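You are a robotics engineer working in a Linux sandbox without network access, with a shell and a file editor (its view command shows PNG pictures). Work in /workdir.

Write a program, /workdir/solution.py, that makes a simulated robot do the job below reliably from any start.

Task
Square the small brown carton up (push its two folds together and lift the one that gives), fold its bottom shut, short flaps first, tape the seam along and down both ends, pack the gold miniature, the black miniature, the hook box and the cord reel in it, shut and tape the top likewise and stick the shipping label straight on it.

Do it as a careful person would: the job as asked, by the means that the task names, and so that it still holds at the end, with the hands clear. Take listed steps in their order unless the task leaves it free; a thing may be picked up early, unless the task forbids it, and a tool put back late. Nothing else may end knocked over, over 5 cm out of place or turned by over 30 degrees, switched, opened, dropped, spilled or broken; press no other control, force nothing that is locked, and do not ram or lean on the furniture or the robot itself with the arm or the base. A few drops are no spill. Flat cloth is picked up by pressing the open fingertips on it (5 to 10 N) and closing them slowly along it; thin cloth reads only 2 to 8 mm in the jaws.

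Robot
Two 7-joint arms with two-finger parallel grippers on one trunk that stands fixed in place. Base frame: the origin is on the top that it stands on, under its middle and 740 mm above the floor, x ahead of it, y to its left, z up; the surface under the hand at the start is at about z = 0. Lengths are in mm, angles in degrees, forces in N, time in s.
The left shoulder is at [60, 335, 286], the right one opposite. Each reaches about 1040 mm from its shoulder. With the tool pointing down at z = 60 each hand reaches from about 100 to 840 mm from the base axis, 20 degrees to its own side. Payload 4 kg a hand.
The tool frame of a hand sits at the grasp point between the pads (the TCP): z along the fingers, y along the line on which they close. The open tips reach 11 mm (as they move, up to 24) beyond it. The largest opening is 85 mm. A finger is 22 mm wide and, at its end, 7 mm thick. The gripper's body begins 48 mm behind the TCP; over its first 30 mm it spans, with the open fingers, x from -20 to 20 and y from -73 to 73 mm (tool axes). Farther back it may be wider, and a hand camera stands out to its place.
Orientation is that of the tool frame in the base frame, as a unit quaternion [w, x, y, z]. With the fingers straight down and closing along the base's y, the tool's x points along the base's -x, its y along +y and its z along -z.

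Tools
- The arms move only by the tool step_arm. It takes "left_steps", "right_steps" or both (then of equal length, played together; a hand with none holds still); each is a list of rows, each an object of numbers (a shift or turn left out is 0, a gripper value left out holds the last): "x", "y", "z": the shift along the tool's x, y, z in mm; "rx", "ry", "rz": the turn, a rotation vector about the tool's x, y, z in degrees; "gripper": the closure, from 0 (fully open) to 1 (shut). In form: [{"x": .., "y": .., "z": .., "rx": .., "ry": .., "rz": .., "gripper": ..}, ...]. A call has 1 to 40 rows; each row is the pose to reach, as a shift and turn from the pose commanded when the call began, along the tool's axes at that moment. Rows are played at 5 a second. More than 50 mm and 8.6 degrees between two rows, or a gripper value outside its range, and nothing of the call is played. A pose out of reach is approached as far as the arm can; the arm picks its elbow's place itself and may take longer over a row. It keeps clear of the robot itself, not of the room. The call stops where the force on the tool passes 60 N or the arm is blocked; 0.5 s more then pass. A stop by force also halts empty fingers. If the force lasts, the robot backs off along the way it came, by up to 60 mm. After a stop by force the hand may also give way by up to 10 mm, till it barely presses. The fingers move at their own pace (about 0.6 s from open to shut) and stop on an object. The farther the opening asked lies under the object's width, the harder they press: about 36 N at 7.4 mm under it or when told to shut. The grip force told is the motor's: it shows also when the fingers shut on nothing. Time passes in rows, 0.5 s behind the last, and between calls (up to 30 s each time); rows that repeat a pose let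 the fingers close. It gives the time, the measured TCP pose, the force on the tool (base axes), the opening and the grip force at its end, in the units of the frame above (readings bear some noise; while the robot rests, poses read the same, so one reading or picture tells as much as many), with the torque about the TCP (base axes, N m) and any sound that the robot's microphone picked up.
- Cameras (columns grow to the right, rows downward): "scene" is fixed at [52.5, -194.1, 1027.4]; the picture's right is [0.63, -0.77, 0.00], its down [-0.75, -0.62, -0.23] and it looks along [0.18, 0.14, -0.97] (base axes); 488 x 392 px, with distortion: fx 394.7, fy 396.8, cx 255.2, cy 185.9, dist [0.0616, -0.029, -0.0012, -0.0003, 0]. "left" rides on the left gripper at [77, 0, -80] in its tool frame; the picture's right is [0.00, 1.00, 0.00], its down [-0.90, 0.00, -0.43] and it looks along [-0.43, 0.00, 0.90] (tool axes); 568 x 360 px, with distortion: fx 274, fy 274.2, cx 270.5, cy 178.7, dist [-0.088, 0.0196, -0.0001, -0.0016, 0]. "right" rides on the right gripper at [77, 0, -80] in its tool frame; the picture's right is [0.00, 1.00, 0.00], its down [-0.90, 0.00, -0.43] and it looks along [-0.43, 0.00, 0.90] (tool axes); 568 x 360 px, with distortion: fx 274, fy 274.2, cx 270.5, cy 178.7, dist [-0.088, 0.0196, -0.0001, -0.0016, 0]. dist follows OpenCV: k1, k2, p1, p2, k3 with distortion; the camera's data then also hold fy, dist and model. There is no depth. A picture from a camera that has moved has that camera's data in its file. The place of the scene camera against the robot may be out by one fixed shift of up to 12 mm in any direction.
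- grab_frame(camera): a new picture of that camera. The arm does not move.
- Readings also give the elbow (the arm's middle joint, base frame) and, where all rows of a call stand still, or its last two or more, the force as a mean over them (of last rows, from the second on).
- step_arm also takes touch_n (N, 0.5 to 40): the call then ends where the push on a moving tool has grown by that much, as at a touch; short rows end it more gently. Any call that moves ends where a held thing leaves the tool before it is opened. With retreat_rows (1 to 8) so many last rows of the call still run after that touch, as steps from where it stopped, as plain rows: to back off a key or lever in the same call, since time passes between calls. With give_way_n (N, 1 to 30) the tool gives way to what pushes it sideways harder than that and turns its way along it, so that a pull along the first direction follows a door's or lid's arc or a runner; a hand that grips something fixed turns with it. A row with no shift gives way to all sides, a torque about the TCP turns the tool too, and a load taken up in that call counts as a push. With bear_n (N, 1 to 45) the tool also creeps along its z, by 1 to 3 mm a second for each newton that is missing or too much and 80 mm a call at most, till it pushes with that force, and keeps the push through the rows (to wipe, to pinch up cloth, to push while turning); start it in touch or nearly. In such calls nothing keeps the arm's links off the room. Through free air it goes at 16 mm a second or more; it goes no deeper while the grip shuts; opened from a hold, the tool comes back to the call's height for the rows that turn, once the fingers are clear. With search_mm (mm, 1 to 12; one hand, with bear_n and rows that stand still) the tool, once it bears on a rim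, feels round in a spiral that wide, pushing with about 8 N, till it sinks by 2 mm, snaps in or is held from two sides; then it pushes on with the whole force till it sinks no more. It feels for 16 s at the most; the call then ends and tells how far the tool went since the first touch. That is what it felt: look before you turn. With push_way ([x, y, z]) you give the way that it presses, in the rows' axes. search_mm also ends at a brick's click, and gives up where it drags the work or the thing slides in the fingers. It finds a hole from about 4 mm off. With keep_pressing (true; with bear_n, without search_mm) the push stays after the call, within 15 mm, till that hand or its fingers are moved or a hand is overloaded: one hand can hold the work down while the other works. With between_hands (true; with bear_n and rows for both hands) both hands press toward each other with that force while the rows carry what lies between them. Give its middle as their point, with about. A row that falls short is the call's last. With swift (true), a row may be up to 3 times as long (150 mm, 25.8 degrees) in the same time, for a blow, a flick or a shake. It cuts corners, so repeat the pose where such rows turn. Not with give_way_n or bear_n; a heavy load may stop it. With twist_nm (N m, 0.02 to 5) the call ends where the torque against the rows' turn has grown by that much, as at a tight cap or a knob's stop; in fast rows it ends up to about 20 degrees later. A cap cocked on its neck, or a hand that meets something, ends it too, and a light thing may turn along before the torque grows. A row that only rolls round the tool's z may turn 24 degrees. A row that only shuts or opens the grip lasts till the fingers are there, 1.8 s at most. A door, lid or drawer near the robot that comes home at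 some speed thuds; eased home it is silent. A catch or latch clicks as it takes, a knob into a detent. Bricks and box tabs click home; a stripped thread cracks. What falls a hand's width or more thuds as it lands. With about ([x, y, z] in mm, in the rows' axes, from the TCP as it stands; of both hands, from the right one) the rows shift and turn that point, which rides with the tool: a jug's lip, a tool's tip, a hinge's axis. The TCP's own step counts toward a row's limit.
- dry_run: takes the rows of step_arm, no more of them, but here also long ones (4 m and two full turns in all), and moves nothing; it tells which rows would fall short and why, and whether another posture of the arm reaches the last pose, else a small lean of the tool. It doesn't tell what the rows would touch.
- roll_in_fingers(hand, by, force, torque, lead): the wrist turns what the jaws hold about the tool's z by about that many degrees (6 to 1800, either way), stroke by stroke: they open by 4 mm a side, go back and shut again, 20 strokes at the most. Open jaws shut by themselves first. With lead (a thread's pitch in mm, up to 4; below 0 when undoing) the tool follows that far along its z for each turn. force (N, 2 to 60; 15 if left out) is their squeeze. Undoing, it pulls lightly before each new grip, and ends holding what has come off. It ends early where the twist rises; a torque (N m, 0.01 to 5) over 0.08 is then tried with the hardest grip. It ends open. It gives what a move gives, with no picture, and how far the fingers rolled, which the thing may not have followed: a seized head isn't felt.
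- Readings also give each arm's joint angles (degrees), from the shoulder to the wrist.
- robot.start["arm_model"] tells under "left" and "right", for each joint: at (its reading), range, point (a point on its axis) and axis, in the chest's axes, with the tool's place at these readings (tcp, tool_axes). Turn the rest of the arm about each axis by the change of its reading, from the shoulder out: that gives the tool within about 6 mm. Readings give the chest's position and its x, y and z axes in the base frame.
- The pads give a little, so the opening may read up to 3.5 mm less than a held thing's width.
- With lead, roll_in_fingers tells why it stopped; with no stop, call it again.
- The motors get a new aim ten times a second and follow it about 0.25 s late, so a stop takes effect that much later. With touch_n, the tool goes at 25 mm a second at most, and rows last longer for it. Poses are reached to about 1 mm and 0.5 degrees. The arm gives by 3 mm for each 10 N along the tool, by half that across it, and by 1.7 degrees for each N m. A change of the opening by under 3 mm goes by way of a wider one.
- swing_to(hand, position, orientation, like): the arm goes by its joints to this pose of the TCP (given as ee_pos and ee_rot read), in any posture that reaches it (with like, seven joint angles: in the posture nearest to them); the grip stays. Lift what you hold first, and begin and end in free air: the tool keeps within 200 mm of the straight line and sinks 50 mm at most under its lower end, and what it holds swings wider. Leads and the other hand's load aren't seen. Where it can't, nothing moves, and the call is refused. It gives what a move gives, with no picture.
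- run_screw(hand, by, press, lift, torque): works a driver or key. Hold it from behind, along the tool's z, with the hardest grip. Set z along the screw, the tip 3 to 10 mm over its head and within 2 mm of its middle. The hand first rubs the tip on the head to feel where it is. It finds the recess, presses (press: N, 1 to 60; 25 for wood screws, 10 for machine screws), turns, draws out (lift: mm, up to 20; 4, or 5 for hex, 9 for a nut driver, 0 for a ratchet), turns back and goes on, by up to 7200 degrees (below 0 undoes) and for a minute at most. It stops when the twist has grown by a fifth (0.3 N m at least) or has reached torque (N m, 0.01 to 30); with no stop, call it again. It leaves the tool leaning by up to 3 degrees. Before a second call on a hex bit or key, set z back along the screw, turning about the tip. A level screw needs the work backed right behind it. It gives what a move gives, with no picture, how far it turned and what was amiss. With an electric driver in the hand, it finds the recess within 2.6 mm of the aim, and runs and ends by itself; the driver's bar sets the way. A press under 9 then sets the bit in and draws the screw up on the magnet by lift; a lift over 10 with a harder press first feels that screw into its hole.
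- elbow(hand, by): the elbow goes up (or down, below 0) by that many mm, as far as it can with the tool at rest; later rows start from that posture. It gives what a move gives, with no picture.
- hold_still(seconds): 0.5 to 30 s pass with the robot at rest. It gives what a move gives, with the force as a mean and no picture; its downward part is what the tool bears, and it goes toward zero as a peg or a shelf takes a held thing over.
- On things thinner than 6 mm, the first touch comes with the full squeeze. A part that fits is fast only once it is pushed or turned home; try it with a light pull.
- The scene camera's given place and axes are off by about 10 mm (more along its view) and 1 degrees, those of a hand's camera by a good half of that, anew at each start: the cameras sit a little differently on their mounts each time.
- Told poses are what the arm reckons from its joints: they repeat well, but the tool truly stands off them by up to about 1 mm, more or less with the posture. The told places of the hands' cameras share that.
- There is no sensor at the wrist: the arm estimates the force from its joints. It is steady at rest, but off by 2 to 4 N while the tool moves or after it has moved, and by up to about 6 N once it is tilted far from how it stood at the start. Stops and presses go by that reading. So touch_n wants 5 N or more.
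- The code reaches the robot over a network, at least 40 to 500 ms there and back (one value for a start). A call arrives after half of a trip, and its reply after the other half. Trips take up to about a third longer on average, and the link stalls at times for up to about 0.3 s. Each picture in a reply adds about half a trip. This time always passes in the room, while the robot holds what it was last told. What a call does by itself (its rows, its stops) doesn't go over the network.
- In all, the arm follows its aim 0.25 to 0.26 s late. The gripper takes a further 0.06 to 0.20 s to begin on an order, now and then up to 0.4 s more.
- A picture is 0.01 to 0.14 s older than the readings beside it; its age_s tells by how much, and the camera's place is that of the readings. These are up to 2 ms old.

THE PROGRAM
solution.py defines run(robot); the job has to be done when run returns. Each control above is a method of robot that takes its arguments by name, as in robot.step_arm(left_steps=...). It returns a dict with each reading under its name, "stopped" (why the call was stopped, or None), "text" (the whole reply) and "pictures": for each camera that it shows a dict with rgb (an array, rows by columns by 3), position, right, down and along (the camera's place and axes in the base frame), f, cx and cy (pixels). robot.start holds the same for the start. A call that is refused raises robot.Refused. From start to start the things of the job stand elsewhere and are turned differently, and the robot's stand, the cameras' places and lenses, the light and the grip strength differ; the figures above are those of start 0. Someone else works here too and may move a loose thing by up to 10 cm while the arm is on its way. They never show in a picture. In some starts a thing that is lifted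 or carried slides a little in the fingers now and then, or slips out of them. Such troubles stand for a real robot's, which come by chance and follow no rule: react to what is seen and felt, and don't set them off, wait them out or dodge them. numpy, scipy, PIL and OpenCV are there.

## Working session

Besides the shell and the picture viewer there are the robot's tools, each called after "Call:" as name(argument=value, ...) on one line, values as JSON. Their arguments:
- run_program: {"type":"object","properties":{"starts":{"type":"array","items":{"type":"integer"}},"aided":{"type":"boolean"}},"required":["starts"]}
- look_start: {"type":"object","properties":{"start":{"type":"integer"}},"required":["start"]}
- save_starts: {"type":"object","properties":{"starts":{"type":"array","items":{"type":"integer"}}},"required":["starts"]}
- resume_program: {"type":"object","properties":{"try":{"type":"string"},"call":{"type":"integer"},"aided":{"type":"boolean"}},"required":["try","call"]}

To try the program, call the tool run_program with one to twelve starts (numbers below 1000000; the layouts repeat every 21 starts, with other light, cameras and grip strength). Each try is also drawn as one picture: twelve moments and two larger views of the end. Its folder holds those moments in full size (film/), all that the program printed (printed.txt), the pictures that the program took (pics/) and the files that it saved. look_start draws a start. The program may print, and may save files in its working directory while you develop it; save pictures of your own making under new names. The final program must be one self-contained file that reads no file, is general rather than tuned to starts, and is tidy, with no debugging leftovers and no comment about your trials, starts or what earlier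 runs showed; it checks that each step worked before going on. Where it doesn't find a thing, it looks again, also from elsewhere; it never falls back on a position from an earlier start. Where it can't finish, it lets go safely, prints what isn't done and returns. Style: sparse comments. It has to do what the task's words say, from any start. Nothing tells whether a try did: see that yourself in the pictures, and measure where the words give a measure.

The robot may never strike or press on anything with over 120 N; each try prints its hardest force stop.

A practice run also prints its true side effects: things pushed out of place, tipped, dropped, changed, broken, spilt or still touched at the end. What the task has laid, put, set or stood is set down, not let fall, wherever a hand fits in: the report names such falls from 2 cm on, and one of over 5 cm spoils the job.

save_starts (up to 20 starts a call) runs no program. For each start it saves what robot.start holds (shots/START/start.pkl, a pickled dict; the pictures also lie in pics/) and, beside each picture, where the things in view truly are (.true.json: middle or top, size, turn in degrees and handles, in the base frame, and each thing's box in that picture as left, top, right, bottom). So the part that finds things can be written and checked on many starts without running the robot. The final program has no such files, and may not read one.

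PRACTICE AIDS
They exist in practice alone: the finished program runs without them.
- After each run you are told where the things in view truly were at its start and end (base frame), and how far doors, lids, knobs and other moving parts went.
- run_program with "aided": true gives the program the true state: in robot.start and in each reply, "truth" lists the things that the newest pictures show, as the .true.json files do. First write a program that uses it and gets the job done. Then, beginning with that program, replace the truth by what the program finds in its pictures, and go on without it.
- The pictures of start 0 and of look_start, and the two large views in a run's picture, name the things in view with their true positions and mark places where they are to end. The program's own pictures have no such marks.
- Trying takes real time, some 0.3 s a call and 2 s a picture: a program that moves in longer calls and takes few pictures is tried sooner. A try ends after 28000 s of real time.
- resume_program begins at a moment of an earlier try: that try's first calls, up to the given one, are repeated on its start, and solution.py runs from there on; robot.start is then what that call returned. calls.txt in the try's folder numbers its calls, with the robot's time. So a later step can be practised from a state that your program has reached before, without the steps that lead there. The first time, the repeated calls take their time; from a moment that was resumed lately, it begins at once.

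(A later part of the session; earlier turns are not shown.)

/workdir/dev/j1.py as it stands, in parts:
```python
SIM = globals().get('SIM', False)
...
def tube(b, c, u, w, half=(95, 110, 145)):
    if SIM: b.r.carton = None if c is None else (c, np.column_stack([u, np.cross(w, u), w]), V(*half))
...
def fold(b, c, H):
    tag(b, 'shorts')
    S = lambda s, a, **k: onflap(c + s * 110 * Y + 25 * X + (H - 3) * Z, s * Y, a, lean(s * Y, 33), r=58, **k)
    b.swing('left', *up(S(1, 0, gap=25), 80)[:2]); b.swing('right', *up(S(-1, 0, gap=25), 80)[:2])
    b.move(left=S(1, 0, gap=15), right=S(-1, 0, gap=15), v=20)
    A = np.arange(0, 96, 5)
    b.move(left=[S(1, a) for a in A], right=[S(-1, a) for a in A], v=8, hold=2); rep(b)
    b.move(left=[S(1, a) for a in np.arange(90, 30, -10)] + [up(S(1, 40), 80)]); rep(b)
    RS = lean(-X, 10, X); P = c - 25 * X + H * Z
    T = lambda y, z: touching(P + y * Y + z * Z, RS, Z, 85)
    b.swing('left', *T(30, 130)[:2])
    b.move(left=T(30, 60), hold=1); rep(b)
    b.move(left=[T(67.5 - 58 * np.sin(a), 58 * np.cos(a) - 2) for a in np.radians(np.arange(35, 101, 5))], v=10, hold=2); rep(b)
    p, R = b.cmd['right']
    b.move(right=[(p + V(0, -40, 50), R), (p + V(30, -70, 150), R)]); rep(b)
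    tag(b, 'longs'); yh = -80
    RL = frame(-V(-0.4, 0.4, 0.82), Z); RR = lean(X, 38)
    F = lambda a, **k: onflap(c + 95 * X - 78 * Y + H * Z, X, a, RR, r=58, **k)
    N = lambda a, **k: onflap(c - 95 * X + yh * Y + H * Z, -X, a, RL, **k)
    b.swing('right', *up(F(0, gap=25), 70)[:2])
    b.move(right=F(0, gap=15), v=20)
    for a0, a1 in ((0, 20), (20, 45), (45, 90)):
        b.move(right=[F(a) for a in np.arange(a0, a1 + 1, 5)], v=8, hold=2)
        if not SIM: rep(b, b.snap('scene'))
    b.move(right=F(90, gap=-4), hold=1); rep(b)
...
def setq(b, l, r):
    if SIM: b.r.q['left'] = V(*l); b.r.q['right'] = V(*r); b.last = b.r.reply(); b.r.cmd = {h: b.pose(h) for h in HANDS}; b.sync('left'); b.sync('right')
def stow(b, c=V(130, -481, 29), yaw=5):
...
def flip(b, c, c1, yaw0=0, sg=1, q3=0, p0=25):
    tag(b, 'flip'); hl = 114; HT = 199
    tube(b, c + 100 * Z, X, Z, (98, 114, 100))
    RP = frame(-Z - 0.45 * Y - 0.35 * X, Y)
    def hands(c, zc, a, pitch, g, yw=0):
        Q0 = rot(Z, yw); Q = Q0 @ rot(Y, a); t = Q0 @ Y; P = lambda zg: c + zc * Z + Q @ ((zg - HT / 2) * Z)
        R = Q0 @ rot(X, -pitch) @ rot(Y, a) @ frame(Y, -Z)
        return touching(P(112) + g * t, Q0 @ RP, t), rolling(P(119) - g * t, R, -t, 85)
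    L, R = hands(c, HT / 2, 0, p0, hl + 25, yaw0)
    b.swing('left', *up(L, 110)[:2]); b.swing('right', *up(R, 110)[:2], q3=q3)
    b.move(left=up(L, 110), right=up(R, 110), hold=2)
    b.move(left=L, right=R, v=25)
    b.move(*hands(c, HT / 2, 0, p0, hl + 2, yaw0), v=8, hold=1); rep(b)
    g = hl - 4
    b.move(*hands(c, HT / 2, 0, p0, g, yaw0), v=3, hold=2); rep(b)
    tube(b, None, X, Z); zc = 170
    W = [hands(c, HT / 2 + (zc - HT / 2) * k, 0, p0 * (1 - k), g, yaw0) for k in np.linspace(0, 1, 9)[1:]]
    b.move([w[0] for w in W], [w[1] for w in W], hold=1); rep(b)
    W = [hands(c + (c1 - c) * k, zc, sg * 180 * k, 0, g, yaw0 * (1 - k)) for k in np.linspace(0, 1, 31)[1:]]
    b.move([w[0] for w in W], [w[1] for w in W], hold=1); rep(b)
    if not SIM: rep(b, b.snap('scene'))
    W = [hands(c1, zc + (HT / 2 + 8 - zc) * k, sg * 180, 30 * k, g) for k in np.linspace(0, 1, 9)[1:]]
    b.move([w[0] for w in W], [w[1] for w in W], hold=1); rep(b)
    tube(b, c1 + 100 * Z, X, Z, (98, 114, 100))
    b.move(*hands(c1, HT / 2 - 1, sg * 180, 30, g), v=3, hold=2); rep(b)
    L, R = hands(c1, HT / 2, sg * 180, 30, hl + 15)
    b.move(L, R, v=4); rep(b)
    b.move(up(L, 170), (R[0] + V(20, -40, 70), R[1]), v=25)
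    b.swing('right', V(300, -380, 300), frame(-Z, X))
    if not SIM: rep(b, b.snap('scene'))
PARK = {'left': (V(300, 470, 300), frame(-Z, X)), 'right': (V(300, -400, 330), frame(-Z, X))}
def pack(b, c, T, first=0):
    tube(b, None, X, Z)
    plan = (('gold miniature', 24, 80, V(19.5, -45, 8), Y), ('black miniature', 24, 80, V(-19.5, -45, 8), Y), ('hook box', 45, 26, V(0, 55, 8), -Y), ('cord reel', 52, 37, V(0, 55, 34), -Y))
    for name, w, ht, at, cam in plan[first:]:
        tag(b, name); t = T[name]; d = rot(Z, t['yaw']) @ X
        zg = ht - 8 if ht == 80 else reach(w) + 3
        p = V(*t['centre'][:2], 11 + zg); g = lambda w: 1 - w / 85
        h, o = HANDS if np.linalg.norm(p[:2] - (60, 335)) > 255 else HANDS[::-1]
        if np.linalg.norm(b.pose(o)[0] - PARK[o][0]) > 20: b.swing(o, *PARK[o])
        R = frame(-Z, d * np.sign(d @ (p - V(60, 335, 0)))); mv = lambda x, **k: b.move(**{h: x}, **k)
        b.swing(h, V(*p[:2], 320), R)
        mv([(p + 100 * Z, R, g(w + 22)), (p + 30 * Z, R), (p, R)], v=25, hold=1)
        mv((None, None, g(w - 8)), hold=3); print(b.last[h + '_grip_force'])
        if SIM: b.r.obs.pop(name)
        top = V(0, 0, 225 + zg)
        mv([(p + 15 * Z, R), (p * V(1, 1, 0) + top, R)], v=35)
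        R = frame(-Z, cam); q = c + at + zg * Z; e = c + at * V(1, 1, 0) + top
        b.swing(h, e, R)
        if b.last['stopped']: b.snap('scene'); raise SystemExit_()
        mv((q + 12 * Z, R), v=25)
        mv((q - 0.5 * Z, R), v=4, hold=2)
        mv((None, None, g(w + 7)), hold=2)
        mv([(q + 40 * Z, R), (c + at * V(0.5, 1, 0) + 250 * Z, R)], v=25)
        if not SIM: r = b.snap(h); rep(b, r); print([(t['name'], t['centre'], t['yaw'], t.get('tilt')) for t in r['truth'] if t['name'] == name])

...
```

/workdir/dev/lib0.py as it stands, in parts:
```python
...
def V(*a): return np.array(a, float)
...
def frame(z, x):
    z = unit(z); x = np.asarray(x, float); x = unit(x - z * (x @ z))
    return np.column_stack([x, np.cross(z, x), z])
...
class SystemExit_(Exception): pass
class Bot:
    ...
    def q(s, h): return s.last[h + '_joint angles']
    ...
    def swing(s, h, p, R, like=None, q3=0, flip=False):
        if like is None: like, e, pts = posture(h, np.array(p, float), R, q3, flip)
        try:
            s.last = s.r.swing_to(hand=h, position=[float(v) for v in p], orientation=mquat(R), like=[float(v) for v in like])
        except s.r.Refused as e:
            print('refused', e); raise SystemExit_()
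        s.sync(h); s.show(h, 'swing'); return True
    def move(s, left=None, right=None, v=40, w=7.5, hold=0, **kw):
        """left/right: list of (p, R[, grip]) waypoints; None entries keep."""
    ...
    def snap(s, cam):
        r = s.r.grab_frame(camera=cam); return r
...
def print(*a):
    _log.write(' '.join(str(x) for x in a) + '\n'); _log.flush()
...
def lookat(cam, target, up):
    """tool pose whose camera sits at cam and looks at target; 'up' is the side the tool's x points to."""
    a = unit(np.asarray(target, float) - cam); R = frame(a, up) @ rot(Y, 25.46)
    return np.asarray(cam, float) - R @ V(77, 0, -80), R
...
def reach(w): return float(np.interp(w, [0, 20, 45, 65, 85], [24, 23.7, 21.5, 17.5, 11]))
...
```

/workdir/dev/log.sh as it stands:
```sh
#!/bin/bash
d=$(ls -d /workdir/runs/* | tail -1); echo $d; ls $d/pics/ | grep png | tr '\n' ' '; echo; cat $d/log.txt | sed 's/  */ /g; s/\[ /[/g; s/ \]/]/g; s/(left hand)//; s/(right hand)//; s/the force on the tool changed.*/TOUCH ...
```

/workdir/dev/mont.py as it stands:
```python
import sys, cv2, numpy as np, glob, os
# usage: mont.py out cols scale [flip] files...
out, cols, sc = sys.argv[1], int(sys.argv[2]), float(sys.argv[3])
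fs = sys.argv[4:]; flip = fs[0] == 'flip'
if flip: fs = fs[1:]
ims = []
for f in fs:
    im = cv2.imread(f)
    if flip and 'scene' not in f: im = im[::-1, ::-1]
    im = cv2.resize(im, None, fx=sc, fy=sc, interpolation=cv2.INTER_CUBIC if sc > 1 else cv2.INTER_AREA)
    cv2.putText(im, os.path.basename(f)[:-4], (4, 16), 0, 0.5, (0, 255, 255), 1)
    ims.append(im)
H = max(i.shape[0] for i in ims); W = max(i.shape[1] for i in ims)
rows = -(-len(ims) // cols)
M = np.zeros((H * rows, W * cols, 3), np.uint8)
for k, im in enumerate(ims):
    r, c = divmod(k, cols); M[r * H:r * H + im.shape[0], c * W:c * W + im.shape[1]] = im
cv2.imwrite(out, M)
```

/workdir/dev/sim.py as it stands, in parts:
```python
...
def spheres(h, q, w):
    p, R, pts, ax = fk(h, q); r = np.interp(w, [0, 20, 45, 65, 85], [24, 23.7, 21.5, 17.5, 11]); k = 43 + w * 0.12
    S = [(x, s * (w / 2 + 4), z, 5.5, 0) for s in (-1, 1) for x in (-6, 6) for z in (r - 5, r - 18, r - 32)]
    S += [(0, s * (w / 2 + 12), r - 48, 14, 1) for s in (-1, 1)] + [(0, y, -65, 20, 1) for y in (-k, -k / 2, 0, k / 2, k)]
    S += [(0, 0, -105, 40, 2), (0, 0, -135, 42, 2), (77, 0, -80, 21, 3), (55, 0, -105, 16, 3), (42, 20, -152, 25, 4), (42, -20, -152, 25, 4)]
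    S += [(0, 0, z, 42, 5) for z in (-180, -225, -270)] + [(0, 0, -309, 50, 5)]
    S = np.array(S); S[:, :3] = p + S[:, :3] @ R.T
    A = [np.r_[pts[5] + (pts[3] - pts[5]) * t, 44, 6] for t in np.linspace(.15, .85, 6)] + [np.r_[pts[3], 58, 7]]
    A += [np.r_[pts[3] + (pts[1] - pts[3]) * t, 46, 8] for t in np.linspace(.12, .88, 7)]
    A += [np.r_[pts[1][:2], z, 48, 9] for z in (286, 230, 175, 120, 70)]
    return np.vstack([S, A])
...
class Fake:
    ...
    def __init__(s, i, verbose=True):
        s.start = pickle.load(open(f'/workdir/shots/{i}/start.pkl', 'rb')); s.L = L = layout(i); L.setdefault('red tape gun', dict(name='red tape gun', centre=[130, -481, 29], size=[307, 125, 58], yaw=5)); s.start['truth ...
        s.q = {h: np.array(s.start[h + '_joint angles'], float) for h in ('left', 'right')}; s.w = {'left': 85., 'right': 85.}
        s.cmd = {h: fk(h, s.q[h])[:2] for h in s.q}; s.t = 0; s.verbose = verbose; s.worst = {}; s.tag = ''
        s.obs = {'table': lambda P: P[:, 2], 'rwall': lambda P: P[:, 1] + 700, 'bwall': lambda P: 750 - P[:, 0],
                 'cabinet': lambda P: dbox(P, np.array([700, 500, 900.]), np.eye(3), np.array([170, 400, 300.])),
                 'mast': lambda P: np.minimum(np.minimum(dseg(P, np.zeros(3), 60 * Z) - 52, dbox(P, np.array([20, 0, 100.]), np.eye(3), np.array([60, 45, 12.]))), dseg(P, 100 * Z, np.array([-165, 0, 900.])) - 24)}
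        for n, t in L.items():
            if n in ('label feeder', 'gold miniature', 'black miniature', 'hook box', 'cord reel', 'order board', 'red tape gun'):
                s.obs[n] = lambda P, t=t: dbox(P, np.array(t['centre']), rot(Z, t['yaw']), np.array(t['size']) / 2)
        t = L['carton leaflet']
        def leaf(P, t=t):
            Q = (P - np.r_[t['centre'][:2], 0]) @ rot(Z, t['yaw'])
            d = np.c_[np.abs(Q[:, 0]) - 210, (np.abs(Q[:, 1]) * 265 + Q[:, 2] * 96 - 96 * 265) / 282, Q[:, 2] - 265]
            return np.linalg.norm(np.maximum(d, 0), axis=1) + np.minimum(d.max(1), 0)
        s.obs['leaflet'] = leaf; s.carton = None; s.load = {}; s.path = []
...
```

```bash
cd /workdir; python3 - <<'EOF'
s=open('dev/j1.py').read()
s=s.replace("sg * 180, 30 * k, g)","sg * 180, 22 * k, g)").replace("sg * 180, 30,","sg * 180, 22,").replace("V(300, -380, 300)","V(300, -400, 330)")
s=s.replace("for name, w, ht, at, cam in plan[first:]:","todo = list(plan[first:])\n    while todo:\n        name, w, ht, at, cam = todo[0]")
s=s.replace("""        if b.last['stopped']: b.snap('scene'); raise SystemExit_()
""","""        if b.last['stopped'] or b.last[h + '_grip_width'] < w - 6 and not SIM:
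            print('SLIP'); b.swing(h, *PARK[h]); T.update({t['name']: t for t in b.snap('scene')['truth']}); print(T[name]); continue
        todo.pop(0)
""")
open('dev/j1.py','w').write(s)
s=open('dev/sim.py').read()
s=s.replace("(77, 0, -80, 21, 3)","(80, 0, -88, 19, 3)").replace("in ('label feeder',","in ('shipping label', 'label feeder',")
open('dev/sim.py','w').write(s)
EOF
cat dev/lib0.py dev/j1.py > solution.py; cat >> solution.py <<EOF
def job(robot, b):
    setq(b, [69,34,-3,65,1,78,18], [-56,40,-42,100,-6,105,34])
    stow(b)
    c = V(242, -100, 0)
    flip(b, V(240, -81, 0), c, -1, 1, -5, 20)
    T = {'gold miniature': dict(centre=[143,219], yaw=89), 'black miniature': dict(centre=[208,217], yaw=89), 'hook box': dict(centre=[356,213], yaw=89), 'cord reel': dict(centre=[277,215], yaw=89)}
    b.swing('left', *PARK['left']); b.swing('right', V(270, -100, 350), frame(-Z, X)); b.snap('right')
    pack(b, c, T)
    b.swing('right', V(270, -280, 330), frame(-Z, -Y))
    b.swing('left', *lookat(V(300, -100, 450), V(250, -100, 0), X)); b.snap('left')
    b.swing('left', V(270, 100, 330), frame(-Z, Y))
    b.move(left=(None, None, 1), right=(None, None, 1), hold=2)
    tube(b, c + 50 * Z, X, Z, (98, 114, 50))
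    fold(b, c, 104)
EOF
python3 dev/sim.py solution.py 8 8 | head -1
```

```text
8 288s stow:r.finger/red tape gun=-34 flip:r.elbow/rwall=1 gold miniature:r.finger/gold miniature=-6 gold miniature:r.knuckle/black miniature=12 black miniature:r.finger/black miniature=-6 hook box:l.finger/hook box=-6 hook box:l.finger/cord reel=10 hook box:l.finger/order board=1 hook box:l.knuckle/cord reel=6 cord reel:r.finger/cord reel=-6 cord reel:r.finger/order board=1 longs:r.camera/leaflet=3 longs:l.wrist/mast=-1
```

```bash
cd /workdir; sed -i 's/RR = lean(X, 38)$/RR = lean(X, 38, -Y)/' dev/j1.py; cat > dev/mk.sh <<'EOF'
#!/bin/bash
cd /workdir; python3 - <<'E'
s=open('solution.py').read()
open('solution.py','w').write(open('dev/lib0.py').read()+open('dev/j1.py').read()+s[s.index('def job('):])
E
EOF
bash dev/mk.sh; python3 dev/sim.py solution.py 8 | sed -n '/shorts/,$p' | cut -c1-170
```

```text
 231.8 shorts swing l[26,-3,0,129,-42,47,-89]
 235.4 shorts swing r[-26,-4,0,129,-31,73,-50]
 237.1 shorts  l[27,8,-2,138,-61,33,-66] r[-24,7,-1,139,-38,55,-39]
 242.4 shorts  l[33,23,-12,134,-93,18,-45] r[-13,18,-14,147,-64,32,-30] r.q4=15
 244.7 shorts  l[37,3,-2,126,-44,37,-97]
 248.5 shorts swing l[74,18,0,97,11,62,-79]
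 249.8 shorts  l[75,23,0,104,12,50,-82]
 253.9 shorts  l[76,32,2,106,14,40,-85] arms knuckle/knuckle=14
 255.6 shorts  r[-21,-2,-3,125,-33,72,-57] r.q4=17
 259.0 longs swing r[16,36,0,78,-10,103,-105]
 260.5 longs  r[17,40,0,85,-10,92,-104]
 262.8 longs  r[17,36,-1,93,-11,87,-104]
 265.1 longs  r[18,35,-1,99,-11,82,-104]
 268.2 longs  r[19,38,-1,104,-12,75,-103]
 269.3 longs  r[19,38,-1,104,-12,74,-103]
 271.4 longs  l[74,19,0,95,11,63,-79]
 274.1 longs  l[100,23,-1,113,54,36,-99] l.wrist/mast=-1
 276.4 longs  l[95,23,0,114,56,32,-96] l.wrist/mast=5
 278.7 longs  l[93,24,3,116,60,27,-97]
 281.8 longs  l[96,29,11,118,72,18,-109]
 285.9 longs  l[96,31,21,122,92,9,-125] arms finger/finger=18 arms camera/knuckle=14
 287.6 longs  r[10,29,2,90,-6,99,-97]
```

```bash
cd /workdir; sed -i 's/s \* Y, a, lean(s \* Y, 33), r=58/s * Y, a, frame(-Z - 0.62 * s * Y - 0.2 * X, s * Y), r=58/; s/RL = frame(-V(-0.4, 0.4, 0.82), Z)/RL = frame(-V(-0.34, 0.34, 0.87), Z)/' dev/j1.py; bash dev/mk.sh; python3 dev/sim.py solution.py 8 | sed -n '/shorts/,$p' | grep = | cut -c1-170
```

```text
 252.9 shorts  l[76,32,2,106,14,40,-85] arms knuckle/knuckle=17
 284.5 longs  l[83,30,7,117,53,15,-83] arms finger/finger=17 arms camera/knuckle=4
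 286.2 longs  r[10,29,2,90,-6,99,-97] arms camera/knuckle=18
```

Call:
resume_program(try="033_start8", call=114, aided=true)

```text
start 8: the program ran to its end; ended at 493 s after 67 calls; force stops 1, the hardest at 64 N; side effects: parcel right top is still touched; picture: runs/036_start8/film.png
truly, at the start (base frame, mm): gold miniature middle [143.0, 219.0, 51.0], turned 89.0 degrees; small brown carton inside top [70.0, -71.0, 99.0], turned -90.0 degrees; black miniature middle [208.0, 217.0, 51.0], turned 89.0 degrees; hook box middle [356.0, 213.0, 24.0], turned 89.0 degrees; cord reel middle [277.0, 215.0, 30.0], turned 89.0 degrees; shipping label middle [339.0, -346.0, 75.0], turned -90.0 degrees; carton leaflet middle [540.0, -166.0, 133.0], turned -90.0 degrees; label feeder middle [365.0, -346.0, 38.0], turned -90.0 degrees; small brown carton front top flap middle [214.0, -71.0, 2.0], turned to 0.0 degrees (shut 90.0, open 0.0); small brown carton left top flap middle [210.0, -56.0, 9.0], turned to 0.0 degrees (shut 90.0, open 0.0); small brown carton back top flap middle [214.0, -261.0, 12.0], turned to 0.0 degrees (shut 90.0, open 0.0); order board middle [253.0, 216.0, 6.0], turned 89.0 degrees; blue team shirt middle [654.0, 221.0, 31.0], its own corners (two of the hem, then the upper outer ends) [[686.0, 232.0, 9.0], [660.0, 239.0, 1.0], [596.0, 307.0, 1.0], [681.0, 121.0, 2.0]], the middle of its top edge [610.0, 204.0, 2.0], 21% lying open; small brown carton left wall middle [115.0, -56.0, 9.0], turned to 2.0 degrees (shut 90.0, open 0.0); small brown carton back wall middle [115.0, -261.0, 12.0], turned to 178.0 degrees (shut 90.0, open 0.0)
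truly, at the end (base frame, mm): small brown carton middle [130.0, -59.0, 74.0], turned 79.0 degrees; gold miniature middle [270.0, -25.0, 69.0], turned 115.0 degrees; small brown carton inside top [223.0, -87.0, 30.0], turned 79.0 degrees; black miniature middle [225.0, -26.0, 97.0], turned 79.0 degrees; hook box middle [237.0, -12.0, 26.0], turned 79.0 degrees; cord reel middle [276.0, 86.0, 19.0], turned 80.0 degrees; shipping label middle [339.0, -346.0, 75.0], turned -90.0 degrees; small brown carton right wall middle [246.0, 30.0, 50.0], turned to 89.8 degrees (shut 90.0, open 0.0); small brown carton right top flap middle [244.0, 22.0, 140.0], turned to 34.5 degrees (shut 90.0, open 0.0); small brown carton right bottom flap middle [235.0, -26.0, 14.0], turned to 89.8 degrees (shut 90.0, open 0.0); order board middle [253.0, 216.0, 6.0], turned 89.0 degrees; small brown carton back top flap middle [323.0, -75.0, 170.0], turned to 1.5 degrees (shut 90.0, open 0.0); small brown carton back wall middle [320.0, -96.0, 74.0], turned to 90.2 degrees (shut 90.0, open 0.0); small brown carton back bottom flap middle [271.0, -97.0, 24.0], turned to 90.0 degrees (shut 90.0, open 0.0); small brown carton front bottom flap middle [175.0, -79.0, 24.0], turned to 90.0 degrees (shut 90.0, open 0.0); small brown carton front top flap middle [135.0, -39.0, 170.0], turned to 0.8 degrees (shut 90.0, open 0.0)
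truly, parts that move: small brown carton front top flap turns from 90 (shut) to 0 (open) degrees: 0 at the start, 0 to 0.8 on the way, 0.8 at the end; small brown carton left top flap turns from 90 (shut) to 0 (open) degrees: 0 at the start, 0 to 0.1 on the way, 0.1 at the end; small brown carton back top flap turns from 90 (shut) to 0 (open) degrees: 0 at the start, 0 to 2.2 on the way, 1.5 at the end; small brown carton left wall turns from 90 (shut) to 0 (open) degrees: 2 at the start, 2 to 88.9 on the way, 88.9 at the end; small brown carton back wall turns from 90 (shut) to 0 (open) degrees: 178 at the start, 90.2 to 178 on the way, 90.2 at the end; small brown carton left bottom flap turns from 90 (shut) to 0 (open) degrees: 90 at the start, 89.8 to 90 on the way, 89.8 at the end; small brown carton front bottom flap turns from 90 (shut) to 0 (open) degrees: 90.2 at the start, 90 to 90.2 on the way, 90 at the end; small brown carton back bottom flap turns from 90 (shut) to 0 (open) degrees: 90.2 at the start, 90 to 90.2 on the way, 90 at the end
```

```bash
cd /workdir; bash dev/log.sh 120 > /tmp/l; head -2 /tmp/l; grep -A1 -e SLIP -e "^\[(" /tmp/l | grep -v '^--' | grep -v swing; sed -n '/== shorts/,$p' /tmp/l | cut -c1-130;  d=$(ls -d runs/* | tail -1)/pics; python3 dev/mont.py a.png 3 1.0 $(ls $d/*.png | tail -6)
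```

```text
/workdir/runs/036_start8
157_left.png 176_scene.png 182_scene.png 185_right.png 197_right.png 208_right.png 220_left.png 230_scene.png 233_scene.png 
[('gold miniature', [262.0, -146.0, 47.0], -90.0, 0)]
== black miniature
[('black miniature', [221.0, -145.0, 47.0], -90.0, 0)]
== hook box
[('hook box', [243.0, -44.0, 20.0], 90.0, 0)]
== cord reel
SLIP
```

View /workdir/a.png

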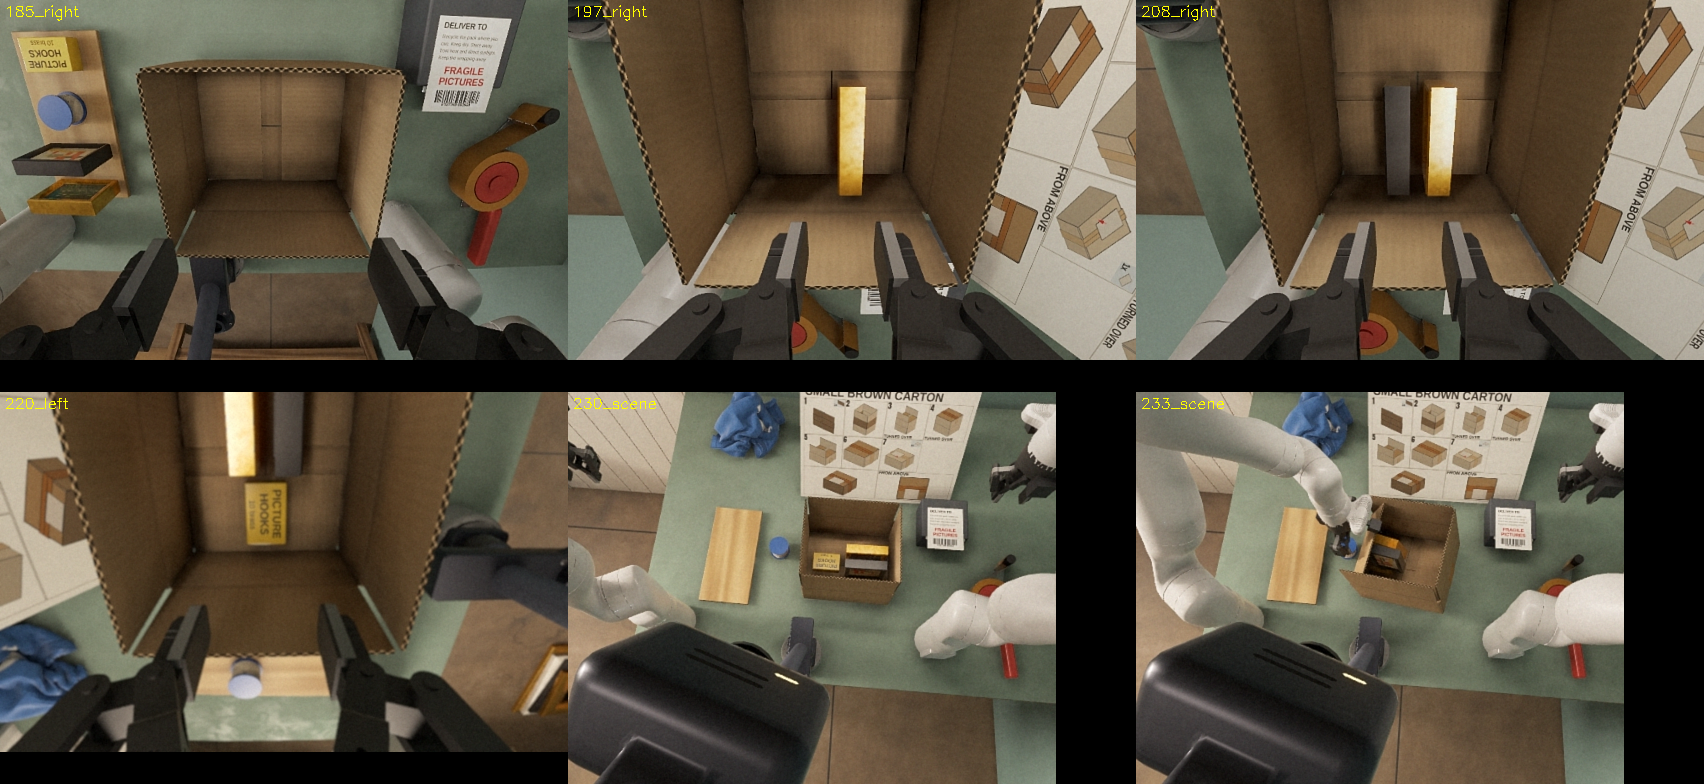

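```bash
cd /workdir; tail -7 runs/036_start8/calls.txt; grep -B3 -A3 SLIP runs/036_start8/log.txt | cut -c1-200; sed -i "s/R = frame(-Z, d \* np.sign(d @ (p - V(60, 335, 0))));/R = frame(-Z, t.get('cam', d * np.sign(d @ (p - V(60, 335, 0)))));/; s/11 + zg); g =/t.get('z0', 11) + zg); g =/" dev/j1.py; cat dev/lib0.py dev/j1.py > solution.py; cat >> solution.py <<EOF
def job(robot, b):
    setq(b, [0,-10,0,115,0,73,-90], [-9,-8,2,115,0,73,11])
    c = V(242.3, -100, 0)
    pack(b, c, {'cord reel': dict(centre=[276,86], yaw=89, cam=Y, z0=0)}, 3)
    b.swing('right', V(270, -280, 330), frame(-Z, -Y))
    b.swing('left', *lookat(V(300, -100, 450), V(250, -100, 0), X)); b.snap('left')
    b.swing('left', V(270, 100, 330), frame(-Z, Y))
    b.move(left=(None, None, 1), right=(None, None, 1), hold=2)
    tube(b, c + 50 * Z, X, Z, (98, 114, 50))
    fold(b, c, 104)
EOF
```

```text
175 474.0 s step_arm
176 476.8 s swing_to
177 485.8 s swing_to
178 485.9 s grab_frame
179 489.9 s swing_to
180 493.1 s step_arm
181 493.1 s grab_frame
22.8
 474.0 move r p [277.1 214.8 248.5] d [ 0.1 -0.2  0.4] F [-0.8  0.9  0.2] w 51.1 q [  69   41    2   58   -1   81 -159]  
 476.8 swing r p [249.5 -21.7 252.5] d [0. 0. 0.] F [-0.9  1.  -1. ] w 44.0 q [  58   11    0  105    0   64 -148] (right hand): the held thing left the tool; the commanded pose 
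SLIP
 485.8 swing r p [ 300.  -399.7  330.5] d [0. 0. 0.] F [ 0.3  1.2 -1.1] w 44.0 q [-13  -8   3 110   0  78  16]  
{'name': 'cord reel', 'centre': [276.0, 86.0, 19.0], 'size': [52.0, 52.0, 37.0], 'yaw': 80.0, 'tilt': 0, 'foot_top_z': [0.0, 37.0]}
== cord reel
```

Call:
resume_program(try="036_start8", call=178, aided=true)

```text
start 8: the program ran to its end; ended at 517 s after 9 calls; force stops 0; side effects: parcel cord is still touched; picture: runs/037_start8/film.png
truly, at the start (base frame, mm): gold miniature middle [143.0, 219.0, 51.0], turned 89.0 degrees; small brown carton inside top [70.0, -71.0, 99.0], turned -90.0 degrees; black miniature middle [208.0, 217.0, 51.0], turned 89.0 degrees; hook box middle [356.0, 213.0, 24.0], turned 89.0 degrees; cord reel middle [277.0, 215.0, 30.0], turned 89.0 degrees; shipping label middle [339.0, -346.0, 75.0], turned -90.0 degrees; carton leaflet middle [540.0, -166.0, 133.0], turned -90.0 degrees; label feeder middle [365.0, -346.0, 38.0], turned -90.0 degrees; small brown carton front top flap middle [214.0, -71.0, 2.0], turned to 0.0 degrees (shut 90.0, open 0.0); small brown carton left top flap middle [210.0, -56.0, 9.0], turned to 0.0 degrees (shut 90.0, open 0.0); small brown carton back top flap middle [214.0, -261.0, 12.0], turned to 0.0 degrees (shut 90.0, open 0.0); order board middle [253.0, 216.0, 6.0], turned 89.0 degrees; blue team shirt middle [654.0, 221.0, 31.0], its own corners (two of the hem, then the upper outer ends) [[686.0, 232.0, 9.0], [660.0, 239.0, 1.0], [596.0, 307.0, 1.0], [681.0, 121.0, 2.0]], the middle of its top edge [610.0, 204.0, 2.0], 21% lying open; small brown carton left wall middle [115.0, -56.0, 9.0], turned to 2.0 degrees (shut 90.0, open 0.0); small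 brown carton back wall middle [115.0, -261.0, 12.0], turned to 178.0 degrees (shut 90.0, open 0.0)
truly, at the end (base frame, mm): small brown carton middle [146.0, -101.0, 52.0], turned 89.0 degrees; gold miniature middle [262.0, -146.0, 47.0], turned -90.0 degrees; black miniature middle [221.0, -145.0, 47.0], turned -90.0 degrees; hook box middle [243.0, -44.0, 20.0], turned 90.0 degrees; cord reel middle [301.0, -400.0, 326.0], turned 180.0 degrees; shipping label middle [339.0, -346.0, 75.0], turned -90.0 degrees; small brown carton left top flap middle [242.0, -212.0, 147.0], turned to 0.1 degrees (shut 90.0, open 0.0); label feeder middle [365.0, -346.0, 38.0], turned -90.0 degrees; small brown carton left wall middle [242.0, -212.0, 52.0], turned to 88.9 degrees (shut 90.0, open 0.0); red tape gun middle [130.0, -480.0, 29.0], turned 5.0 degrees; small brown carton back top flap middle [338.0, -100.0, 151.0], turned to 1.4 degrees (shut 90.0, open 0.0); small brown carton front top flap middle [147.0, -101.0, 151.0], turned to 0.8 degrees (shut 90.0, open 0.0); order board middle [253.0, 216.0, 6.0], turned 89.0 degrees; small brown carton left bottom flap middle [241.0, -164.0, 5.0], turned to 89.8 degrees (shut 90.0, open 0.0); small brown carton back wall middle [340.0, -100.0, 52.0], turned to 91.1 degrees (shut 90.0, open 0.0); carton leaflet middle [540.0, -166.0, 133.0], turned -90.0 degrees
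truly, parts that move: small brown carton front top flap turns from 90 (shut) to 0 (open) degrees: 0 at the start, 0 to 0.8 on the way, 0.8 at the end; small brown carton left top flap turns from 90 (shut) to 0 (open) degrees: 0 at the start, 0 to 0.1 on the way, 0.1 at the end; small brown carton back top flap turns from 90 (shut) to 0 (open) degrees: 0 at the start, 0 to 2.2 on the way, 1.4 at the end; small brown carton left wall turns from 90 (shut) to 0 (open) degrees: 2 at the start, 2 to 88.9 on the way, 88.9 at the end; small brown carton back wall turns from 90 (shut) to 0 (open) degrees: 178 at the start, 91.1 to 178 on the way, 91.1 at the end; small brown carton left bottom flap turns from 90 (shut) to 0 (open) degrees: 90 at the start, 89.8 to 90 on the way, 89.8 at the end; small brown carton front bottom flap turns from 90 (shut) to 0 (open) degrees: 90.2 at the start, 90 to 90.2 on the way, 90 at the end; small brown carton back bottom flap turns from 90 (shut) to 0 (open) degrees: 90.2 at the start, 90 to 90.2 on the way, 90 at the end
```

```bash
cd /workdir; bash dev/log.sh 120 > /tmp/l; head -2 /tmp/l; grep -e SLIP -e "^\[(" /tmp/l ; sed -n '/== shorts/,$p' /tmp/l | sed 's/ q \[.*//; s/ body.*tilt 90//' | cut -c1-130;  d=$(ls -d runs/* | tail -1)/pics; python3 dev/mont.py a.png 3 1.0 $(ls $d/*.png | tail -6)
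```

```text
/workdir/runs/037_start8
231_scene.png 239_scene.png 241_scene.png 
SLIP
```

View /workdir/a.png

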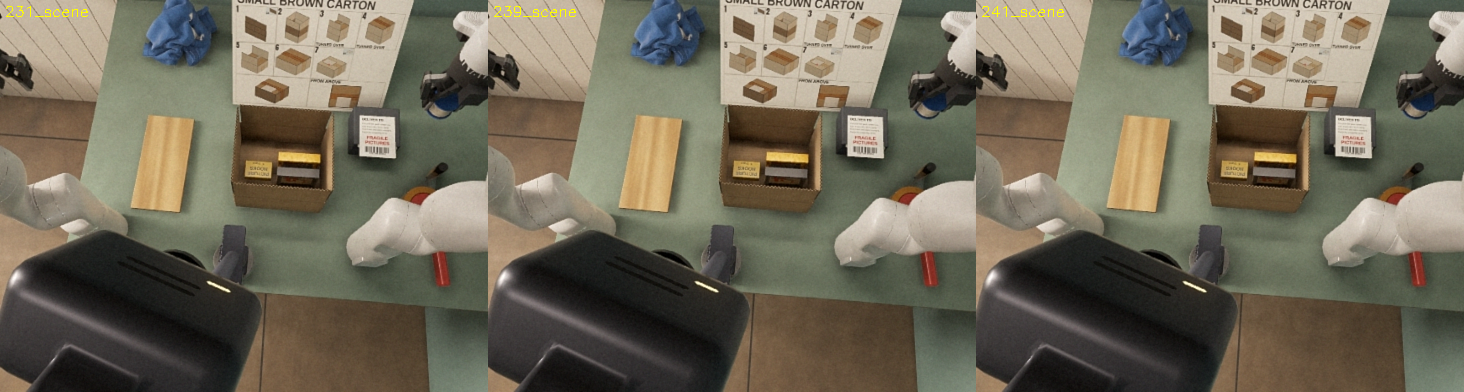

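```bash
cd /workdir; cat dev/lib0.py dev/j1.py > solution.py; cat >> solution.py <<EOF
def job(robot, b):
    setq(b, [0,-10,0,115,0,73,-90], [-9,-8,2,115,0,73,11])
    c = V(242.3, -100, 0); R = frame(-Z, -Y); q = c + V(0, 55, 34 + reach(52) + 3)
    if b.last['right_grip_width'] > 46:
        b.swing('right', V(*q[:2], 300), R)
        b.move(right=(q + 12 * Z, R), v=25)
        b.move(right=(q - 1.5 * Z, R), v=4, hold=2)
        b.move(right=(None, None, 1 - 60 / 85), hold=2)
        b.move(right=(V(*q[:2], 300), R), v=25)
    b.swing('right', V(270, -280, 330), frame(-Z, -Y))
    b.swing('left', *lookat(V(300, -100, 450), V(250, -100, 0), X)); b.snap('left')
    b.swing('left', V(270, 100, 330), frame(-Z, Y))
    b.move(left=(None, None, 1), right=(None, None, 1), hold=2)
    tube(b, c + 50 * Z, X, Z, (98, 114, 50))
    fold(b, c, 104)
EOF
```

```text
(no output)
```

Call:
resume_program(try="036_start8", call=178, aided=true)

```text
start 8: the program ran to its end; ended at 574 s after 37 calls; force stops 0; side effects: parcel back top is still touched; parcel front top is still touched; picture: runs/038_start8/film.png
truly, at the start (base frame, mm): gold miniature middle [143.0, 219.0, 51.0], turned 89.0 degrees; small brown carton inside top [70.0, -71.0, 99.0], turned -90.0 degrees; black miniature middle [208.0, 217.0, 51.0], turned 89.0 degrees; hook box middle [356.0, 213.0, 24.0], turned 89.0 degrees; cord reel middle [277.0, 215.0, 30.0], turned 89.0 degrees; shipping label middle [339.0, -346.0, 75.0], turned -90.0 degrees; carton leaflet middle [540.0, -166.0, 133.0], turned -90.0 degrees; label feeder middle [365.0, -346.0, 38.0], turned -90.0 degrees; small brown carton front top flap middle [214.0, -71.0, 2.0], turned to 0.0 degrees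 (shut 90.0, open 0.0); small brown carton left top flap middle [210.0, -56.0, 9.0], turned to 0.0 degrees (shut 90.0, open 0.0); small brown carton back top flap middle [214.0, -261.0, 12.0], turned to 0.0 degrees (shut 90.0, open 0.0); order board middle [253.0, 216.0, 6.0], turned 89.0 degrees; blue team shirt middle [654.0, 221.0, 31.0], its own corners (two of the hem, then the upper outer ends) [[686.0, 232.0, 9.0], [660.0, 239.0, 1.0], [596.0, 307.0, 1.0], [681.0, 121.0, 2.0]], the middle of its top edge [610.0, 204.0, 2.0], 21% lying open; small brown carton left wall middle [115.0, -56.0, 9.0], turned to 2.0 degrees (shut 90.0, open 0.0); small brown carton back wall middle [115.0, -261.0, 12.0], turned to 178.0 degrees (shut 90.0, open 0.0)
truly, at the end (base frame, mm): small brown carton middle [147.0, -100.0, 52.0], turned 89.0 degrees; hook box middle [245.0, -44.0, 20.0], turned 89.0 degrees; cord reel middle [246.0, -45.0, 52.0], turned 89.0 degrees; shipping label middle [339.0, -346.0, 75.0], turned -90.0 degrees; small brown carton left top flap middle [242.0, -164.0, 99.0], turned to 89.7 degrees (shut 90.0, open 0.0); small brown carton front top flap middle [196.0, -101.0, 104.0], turned to 88.6 degrees (shut 90.0, open 0.0); small brown carton back top flap middle [293.0, -100.0, 104.0], turned to 89.2 degrees (shut 90.0, open 0.0); small brown carton left wall middle [242.0, -212.0, 52.0], turned to 88.9 degrees (shut 90.0, open 0.0); small brown carton right top flap middle [246.0, -37.0, 99.0], turned to 89.7 degrees (shut 90.0, open 0.0); small brown carton back wall middle [341.0, -101.0, 52.0], turned to 91.1 degrees (shut 90.0, open 0.0); label feeder middle [365.0, -346.0, 38.0], turned -90.0 degrees; carton leaflet middle [540.0, -166.0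, 133.0], turned -90.0 degrees; red tape gun middle [130.0, -480.0, 29.0], turned 5.0 degrees; order board middle [253.0, 216.0, 6.0], turned 89.0 degrees
truly, parts that move: small brown carton front top flap turns from 90 (shut) to 0 (open) degrees: 0 at the start, 0 to 88.6 on the way, 88.6 at the end; small brown carton left top flap turns from 90 (shut) to 0 (open) degrees: 0 at the start, 0 to 94.2 on the way, 89.7 at the end; small brown carton back top flap turns from 90 (shut) to 0 (open) degrees: 0 at the start, -5.4 to 89.6 on the way, 89.2 at the end; small brown carton left wall turns from 90 (shut) to 0 (open) degrees: 2 at the start, 2 to 88.9 on the way, 88.9 at the end; small brown carton back wall turns from 90 (shut) to 0 (open) degrees: 178 at the start, 91.1 to 178 on the way, 91.1 at the end; small brown carton left bottom flap turns from 90 (shut) to 0 (open) degrees: 89.8 at the start, 89.7 to 89.8 on the way, 89.8 at the end; small brown carton right top flap turns from 90 (shut) to 0 (open) degrees: 0.1 at the start, 0.1 to 95.2 on the way, 89.7 at the end; small brown carton right wall turns from 90 (shut) to 0 (open) degrees: 88.9 at the start, 88.9 to 88.9 on the way, 88.9 at the end
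```

```bash
cd /workdir; bash dev/log.sh 120 > /tmp/l; head -2 /tmp/l; grep -e SLIP -e "^\[(" /tmp/l ; sed -n '/== shorts/,$p' /tmp/l | sed 's/ q \[.*//; s/ body.*tilt 90//' | cut -c1-130;  d=$(ls -d runs/* | tail -1)/pics; python3 dev/mont.py a.png 3 1.0 $(ls $d/*.png | tail -6)
```

```text
/workdir/runs/038_start8
232_scene.png 241_left.png 257_scene.png 259_scene.png 261_scene.png 270_scene.png 271_left.png 
== shorts
 521.3 swing l p [272.1 58.7 264.1] d [0. 0. 0.] F [-1.5 -3.6 3.1] w 0.0
 524.1 swing r p [272.6 -258.9 264.2] d [0. 0. 0.] F [-0.1 -0.3 1.1] w 0.0
 525.6 move l p [272.7 49.6 184.4] d [0.3 0.7 0.1] F [-1.2 -2.4 3.6] w 0.0
 525.6 move r p [271.9 -248.8 184.3] d [-0.5 0.1 0.] F [-1.2 -0.7 1.4] w 0.0
 530.8 move l p [273.5 -35.3 128.9] d [0.8 -1.3 2.9] F [-0.6 -1.5 8.6] w 0.0
 530.8 move r p [272.4 -165.3 128.1] d [-0.3 0.7 2.1] F [-1.3 -1.3 6.5] w 0.0
 T bB=90 bT=-5 bW=91 lB=90 lT=88 lW=89 rB=90 rT=87 rW=89
 533.3 move l p [272.3 -9.6 250.5] d [0.5 0.6 0.3] F [-1.9 -2. 2.2] w 0.0
 T bB=90 bT=-5 bW=91 fB=90 lB=90 lT=89 lW=89 rB=90 rT=44
 536.8 swing l p [226.1 -70.2 246.8] d [0. 0. 0.] F [2.5 0.3 -0.3] w 0.0
 538.0 move l p [225.9 -69.3 176.8] d [-0.3 0.7 0.1] F [0.2 0.1 1.7] w 85.1
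 T bB=90 bT=-5 bW=91 fB=90 lB=90 lT=89 lW=89 rT=44 rW=89
 542.0 move l p [226.3 -90.8 107.7] d [0.1 -1.2 3.] F [1.2 -1.3 7.6] w 85.8
 T bT=-5 bW=91 fB=90 lB=90 lT=94 lW=89 rB=90 rT=94 rW=89
 543.5 move r p [302.4 -236.7 276.8] d [-0.3 -0.7 0.8] F [-1.8 -1.2 0.5] w 0.0
 T bB=90 bW=91 fB=90 lB=90 lT=94 rB=90 rT=95 rW=89
== longs
 546.1 swing r p [384.9 -178.1 253.3] d [0. 0. 0.] F [-1.2 0.9 -0.5] w 0.0
 547.5 move r p [374.2 -177.8 183.8] d [-0.4 0.2 0.2] F [-0.1 0.3 -0.1] w 0.0
 549.7 move r p [338.7 -179.2 181.8] d [1.5 -1.2 1.4] F [3.8 -1.3 0.8] w 0.0
 T bB=90 bT=16 bW=91 fB=90 lB=90 lT=94 rB=90 rT=95 rW=89
 552.0 move r p [314.1 -178.7 169.] d [1.1 -0.7 3.] F [2.4 0.2 4.6] w 0.0
 T bB=90 bT=40 bW=91 fB=90 lB=90 lT=94 rB=90 rT=95 rW=89
 555.1 move r p [293.4 -178.3 132.4] d [-2.2 -0.3 3.2] F [-2.1 -0.5 4.7] w 0.0
 T bB=90 bT=83 bW=91 fB=90 lT=94 lW=89 rB=90 rT=95 rW=89
 556.1 move r p [293.4 -177.9 127.9] d [-2.2 0.1 2.7] F [-3.9 1. 5.7] w 0.0
 T bB=90 bT=88 bW=91 fB=90 lT=94 lW=89 rB=90 rT=95 rW=89
 558.1 move l p [226.4 -79.7 246.7] d [0.2 0.3 -0.] F [-0.7 0.2 -1.5] w 85.1
 T bB=90 bT=88 bW=91 fB=90 lB=90 lT=90 lW=89 rB=90 rT=90
 560.7 move l p [110.1 -173.8 193.9] d [-0.2 0.4 -0.1] F [-2.7 -0.3 2.3] w 0.0
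 562.8 move l p [147.5 -173.4 191.8] d [-3.5 -0.8 1.2] F [-7.3 -3.6 3.] w 0.0
 T bB=90 bT=88 bW=91 fB=90 fT=16 lB=90 lT=90 lW=89 rB=90 rT=90
 565.0 move l p [175.7 -173.8 177.3] d [-3.2 -1.9 3.2] F [-5. -2.3 3.] w 0.0
 T bB=90 bT=88 bW=91 fB=90 fT=40 lB=90 lT=90 lW=89 rB=90 rT=90
 568.0 move l p [200.3 -172.8 136.2] d [0.2 -2. 3.9] F [-1.8 -1.7 6.4] w 0.0
 T bB=90 bT=88 bW=91 fB=90 fT=84 lB=90 lT=90 lW=89 rB=90 rT=90
 572.0 move l p [244.7 -152.6 119.7] d [-0.6 -0.6 2.8] F [-3.2 -3.5 8.] w 85.1
 T bB=90 bT=90 bW=91 fB=90 fT=89 lB=90 lT=90 lW=89 rB=90 rT=90
 573.5 move r p [345.4 -258.8 255.4] d [-0.2 -0.8 0.2] F [-1. 0.3 -0.1] w 0.0
 T bB=90 bT=89 bW=91 fB=90 fT=89 lB=90 lT=90 lW=89 rB=90 rT=90
 T bB=90 bT=89 bW=91 fB=90 fT=89 lB=90 lT=90 lW=89 rB=90 rT=90
```

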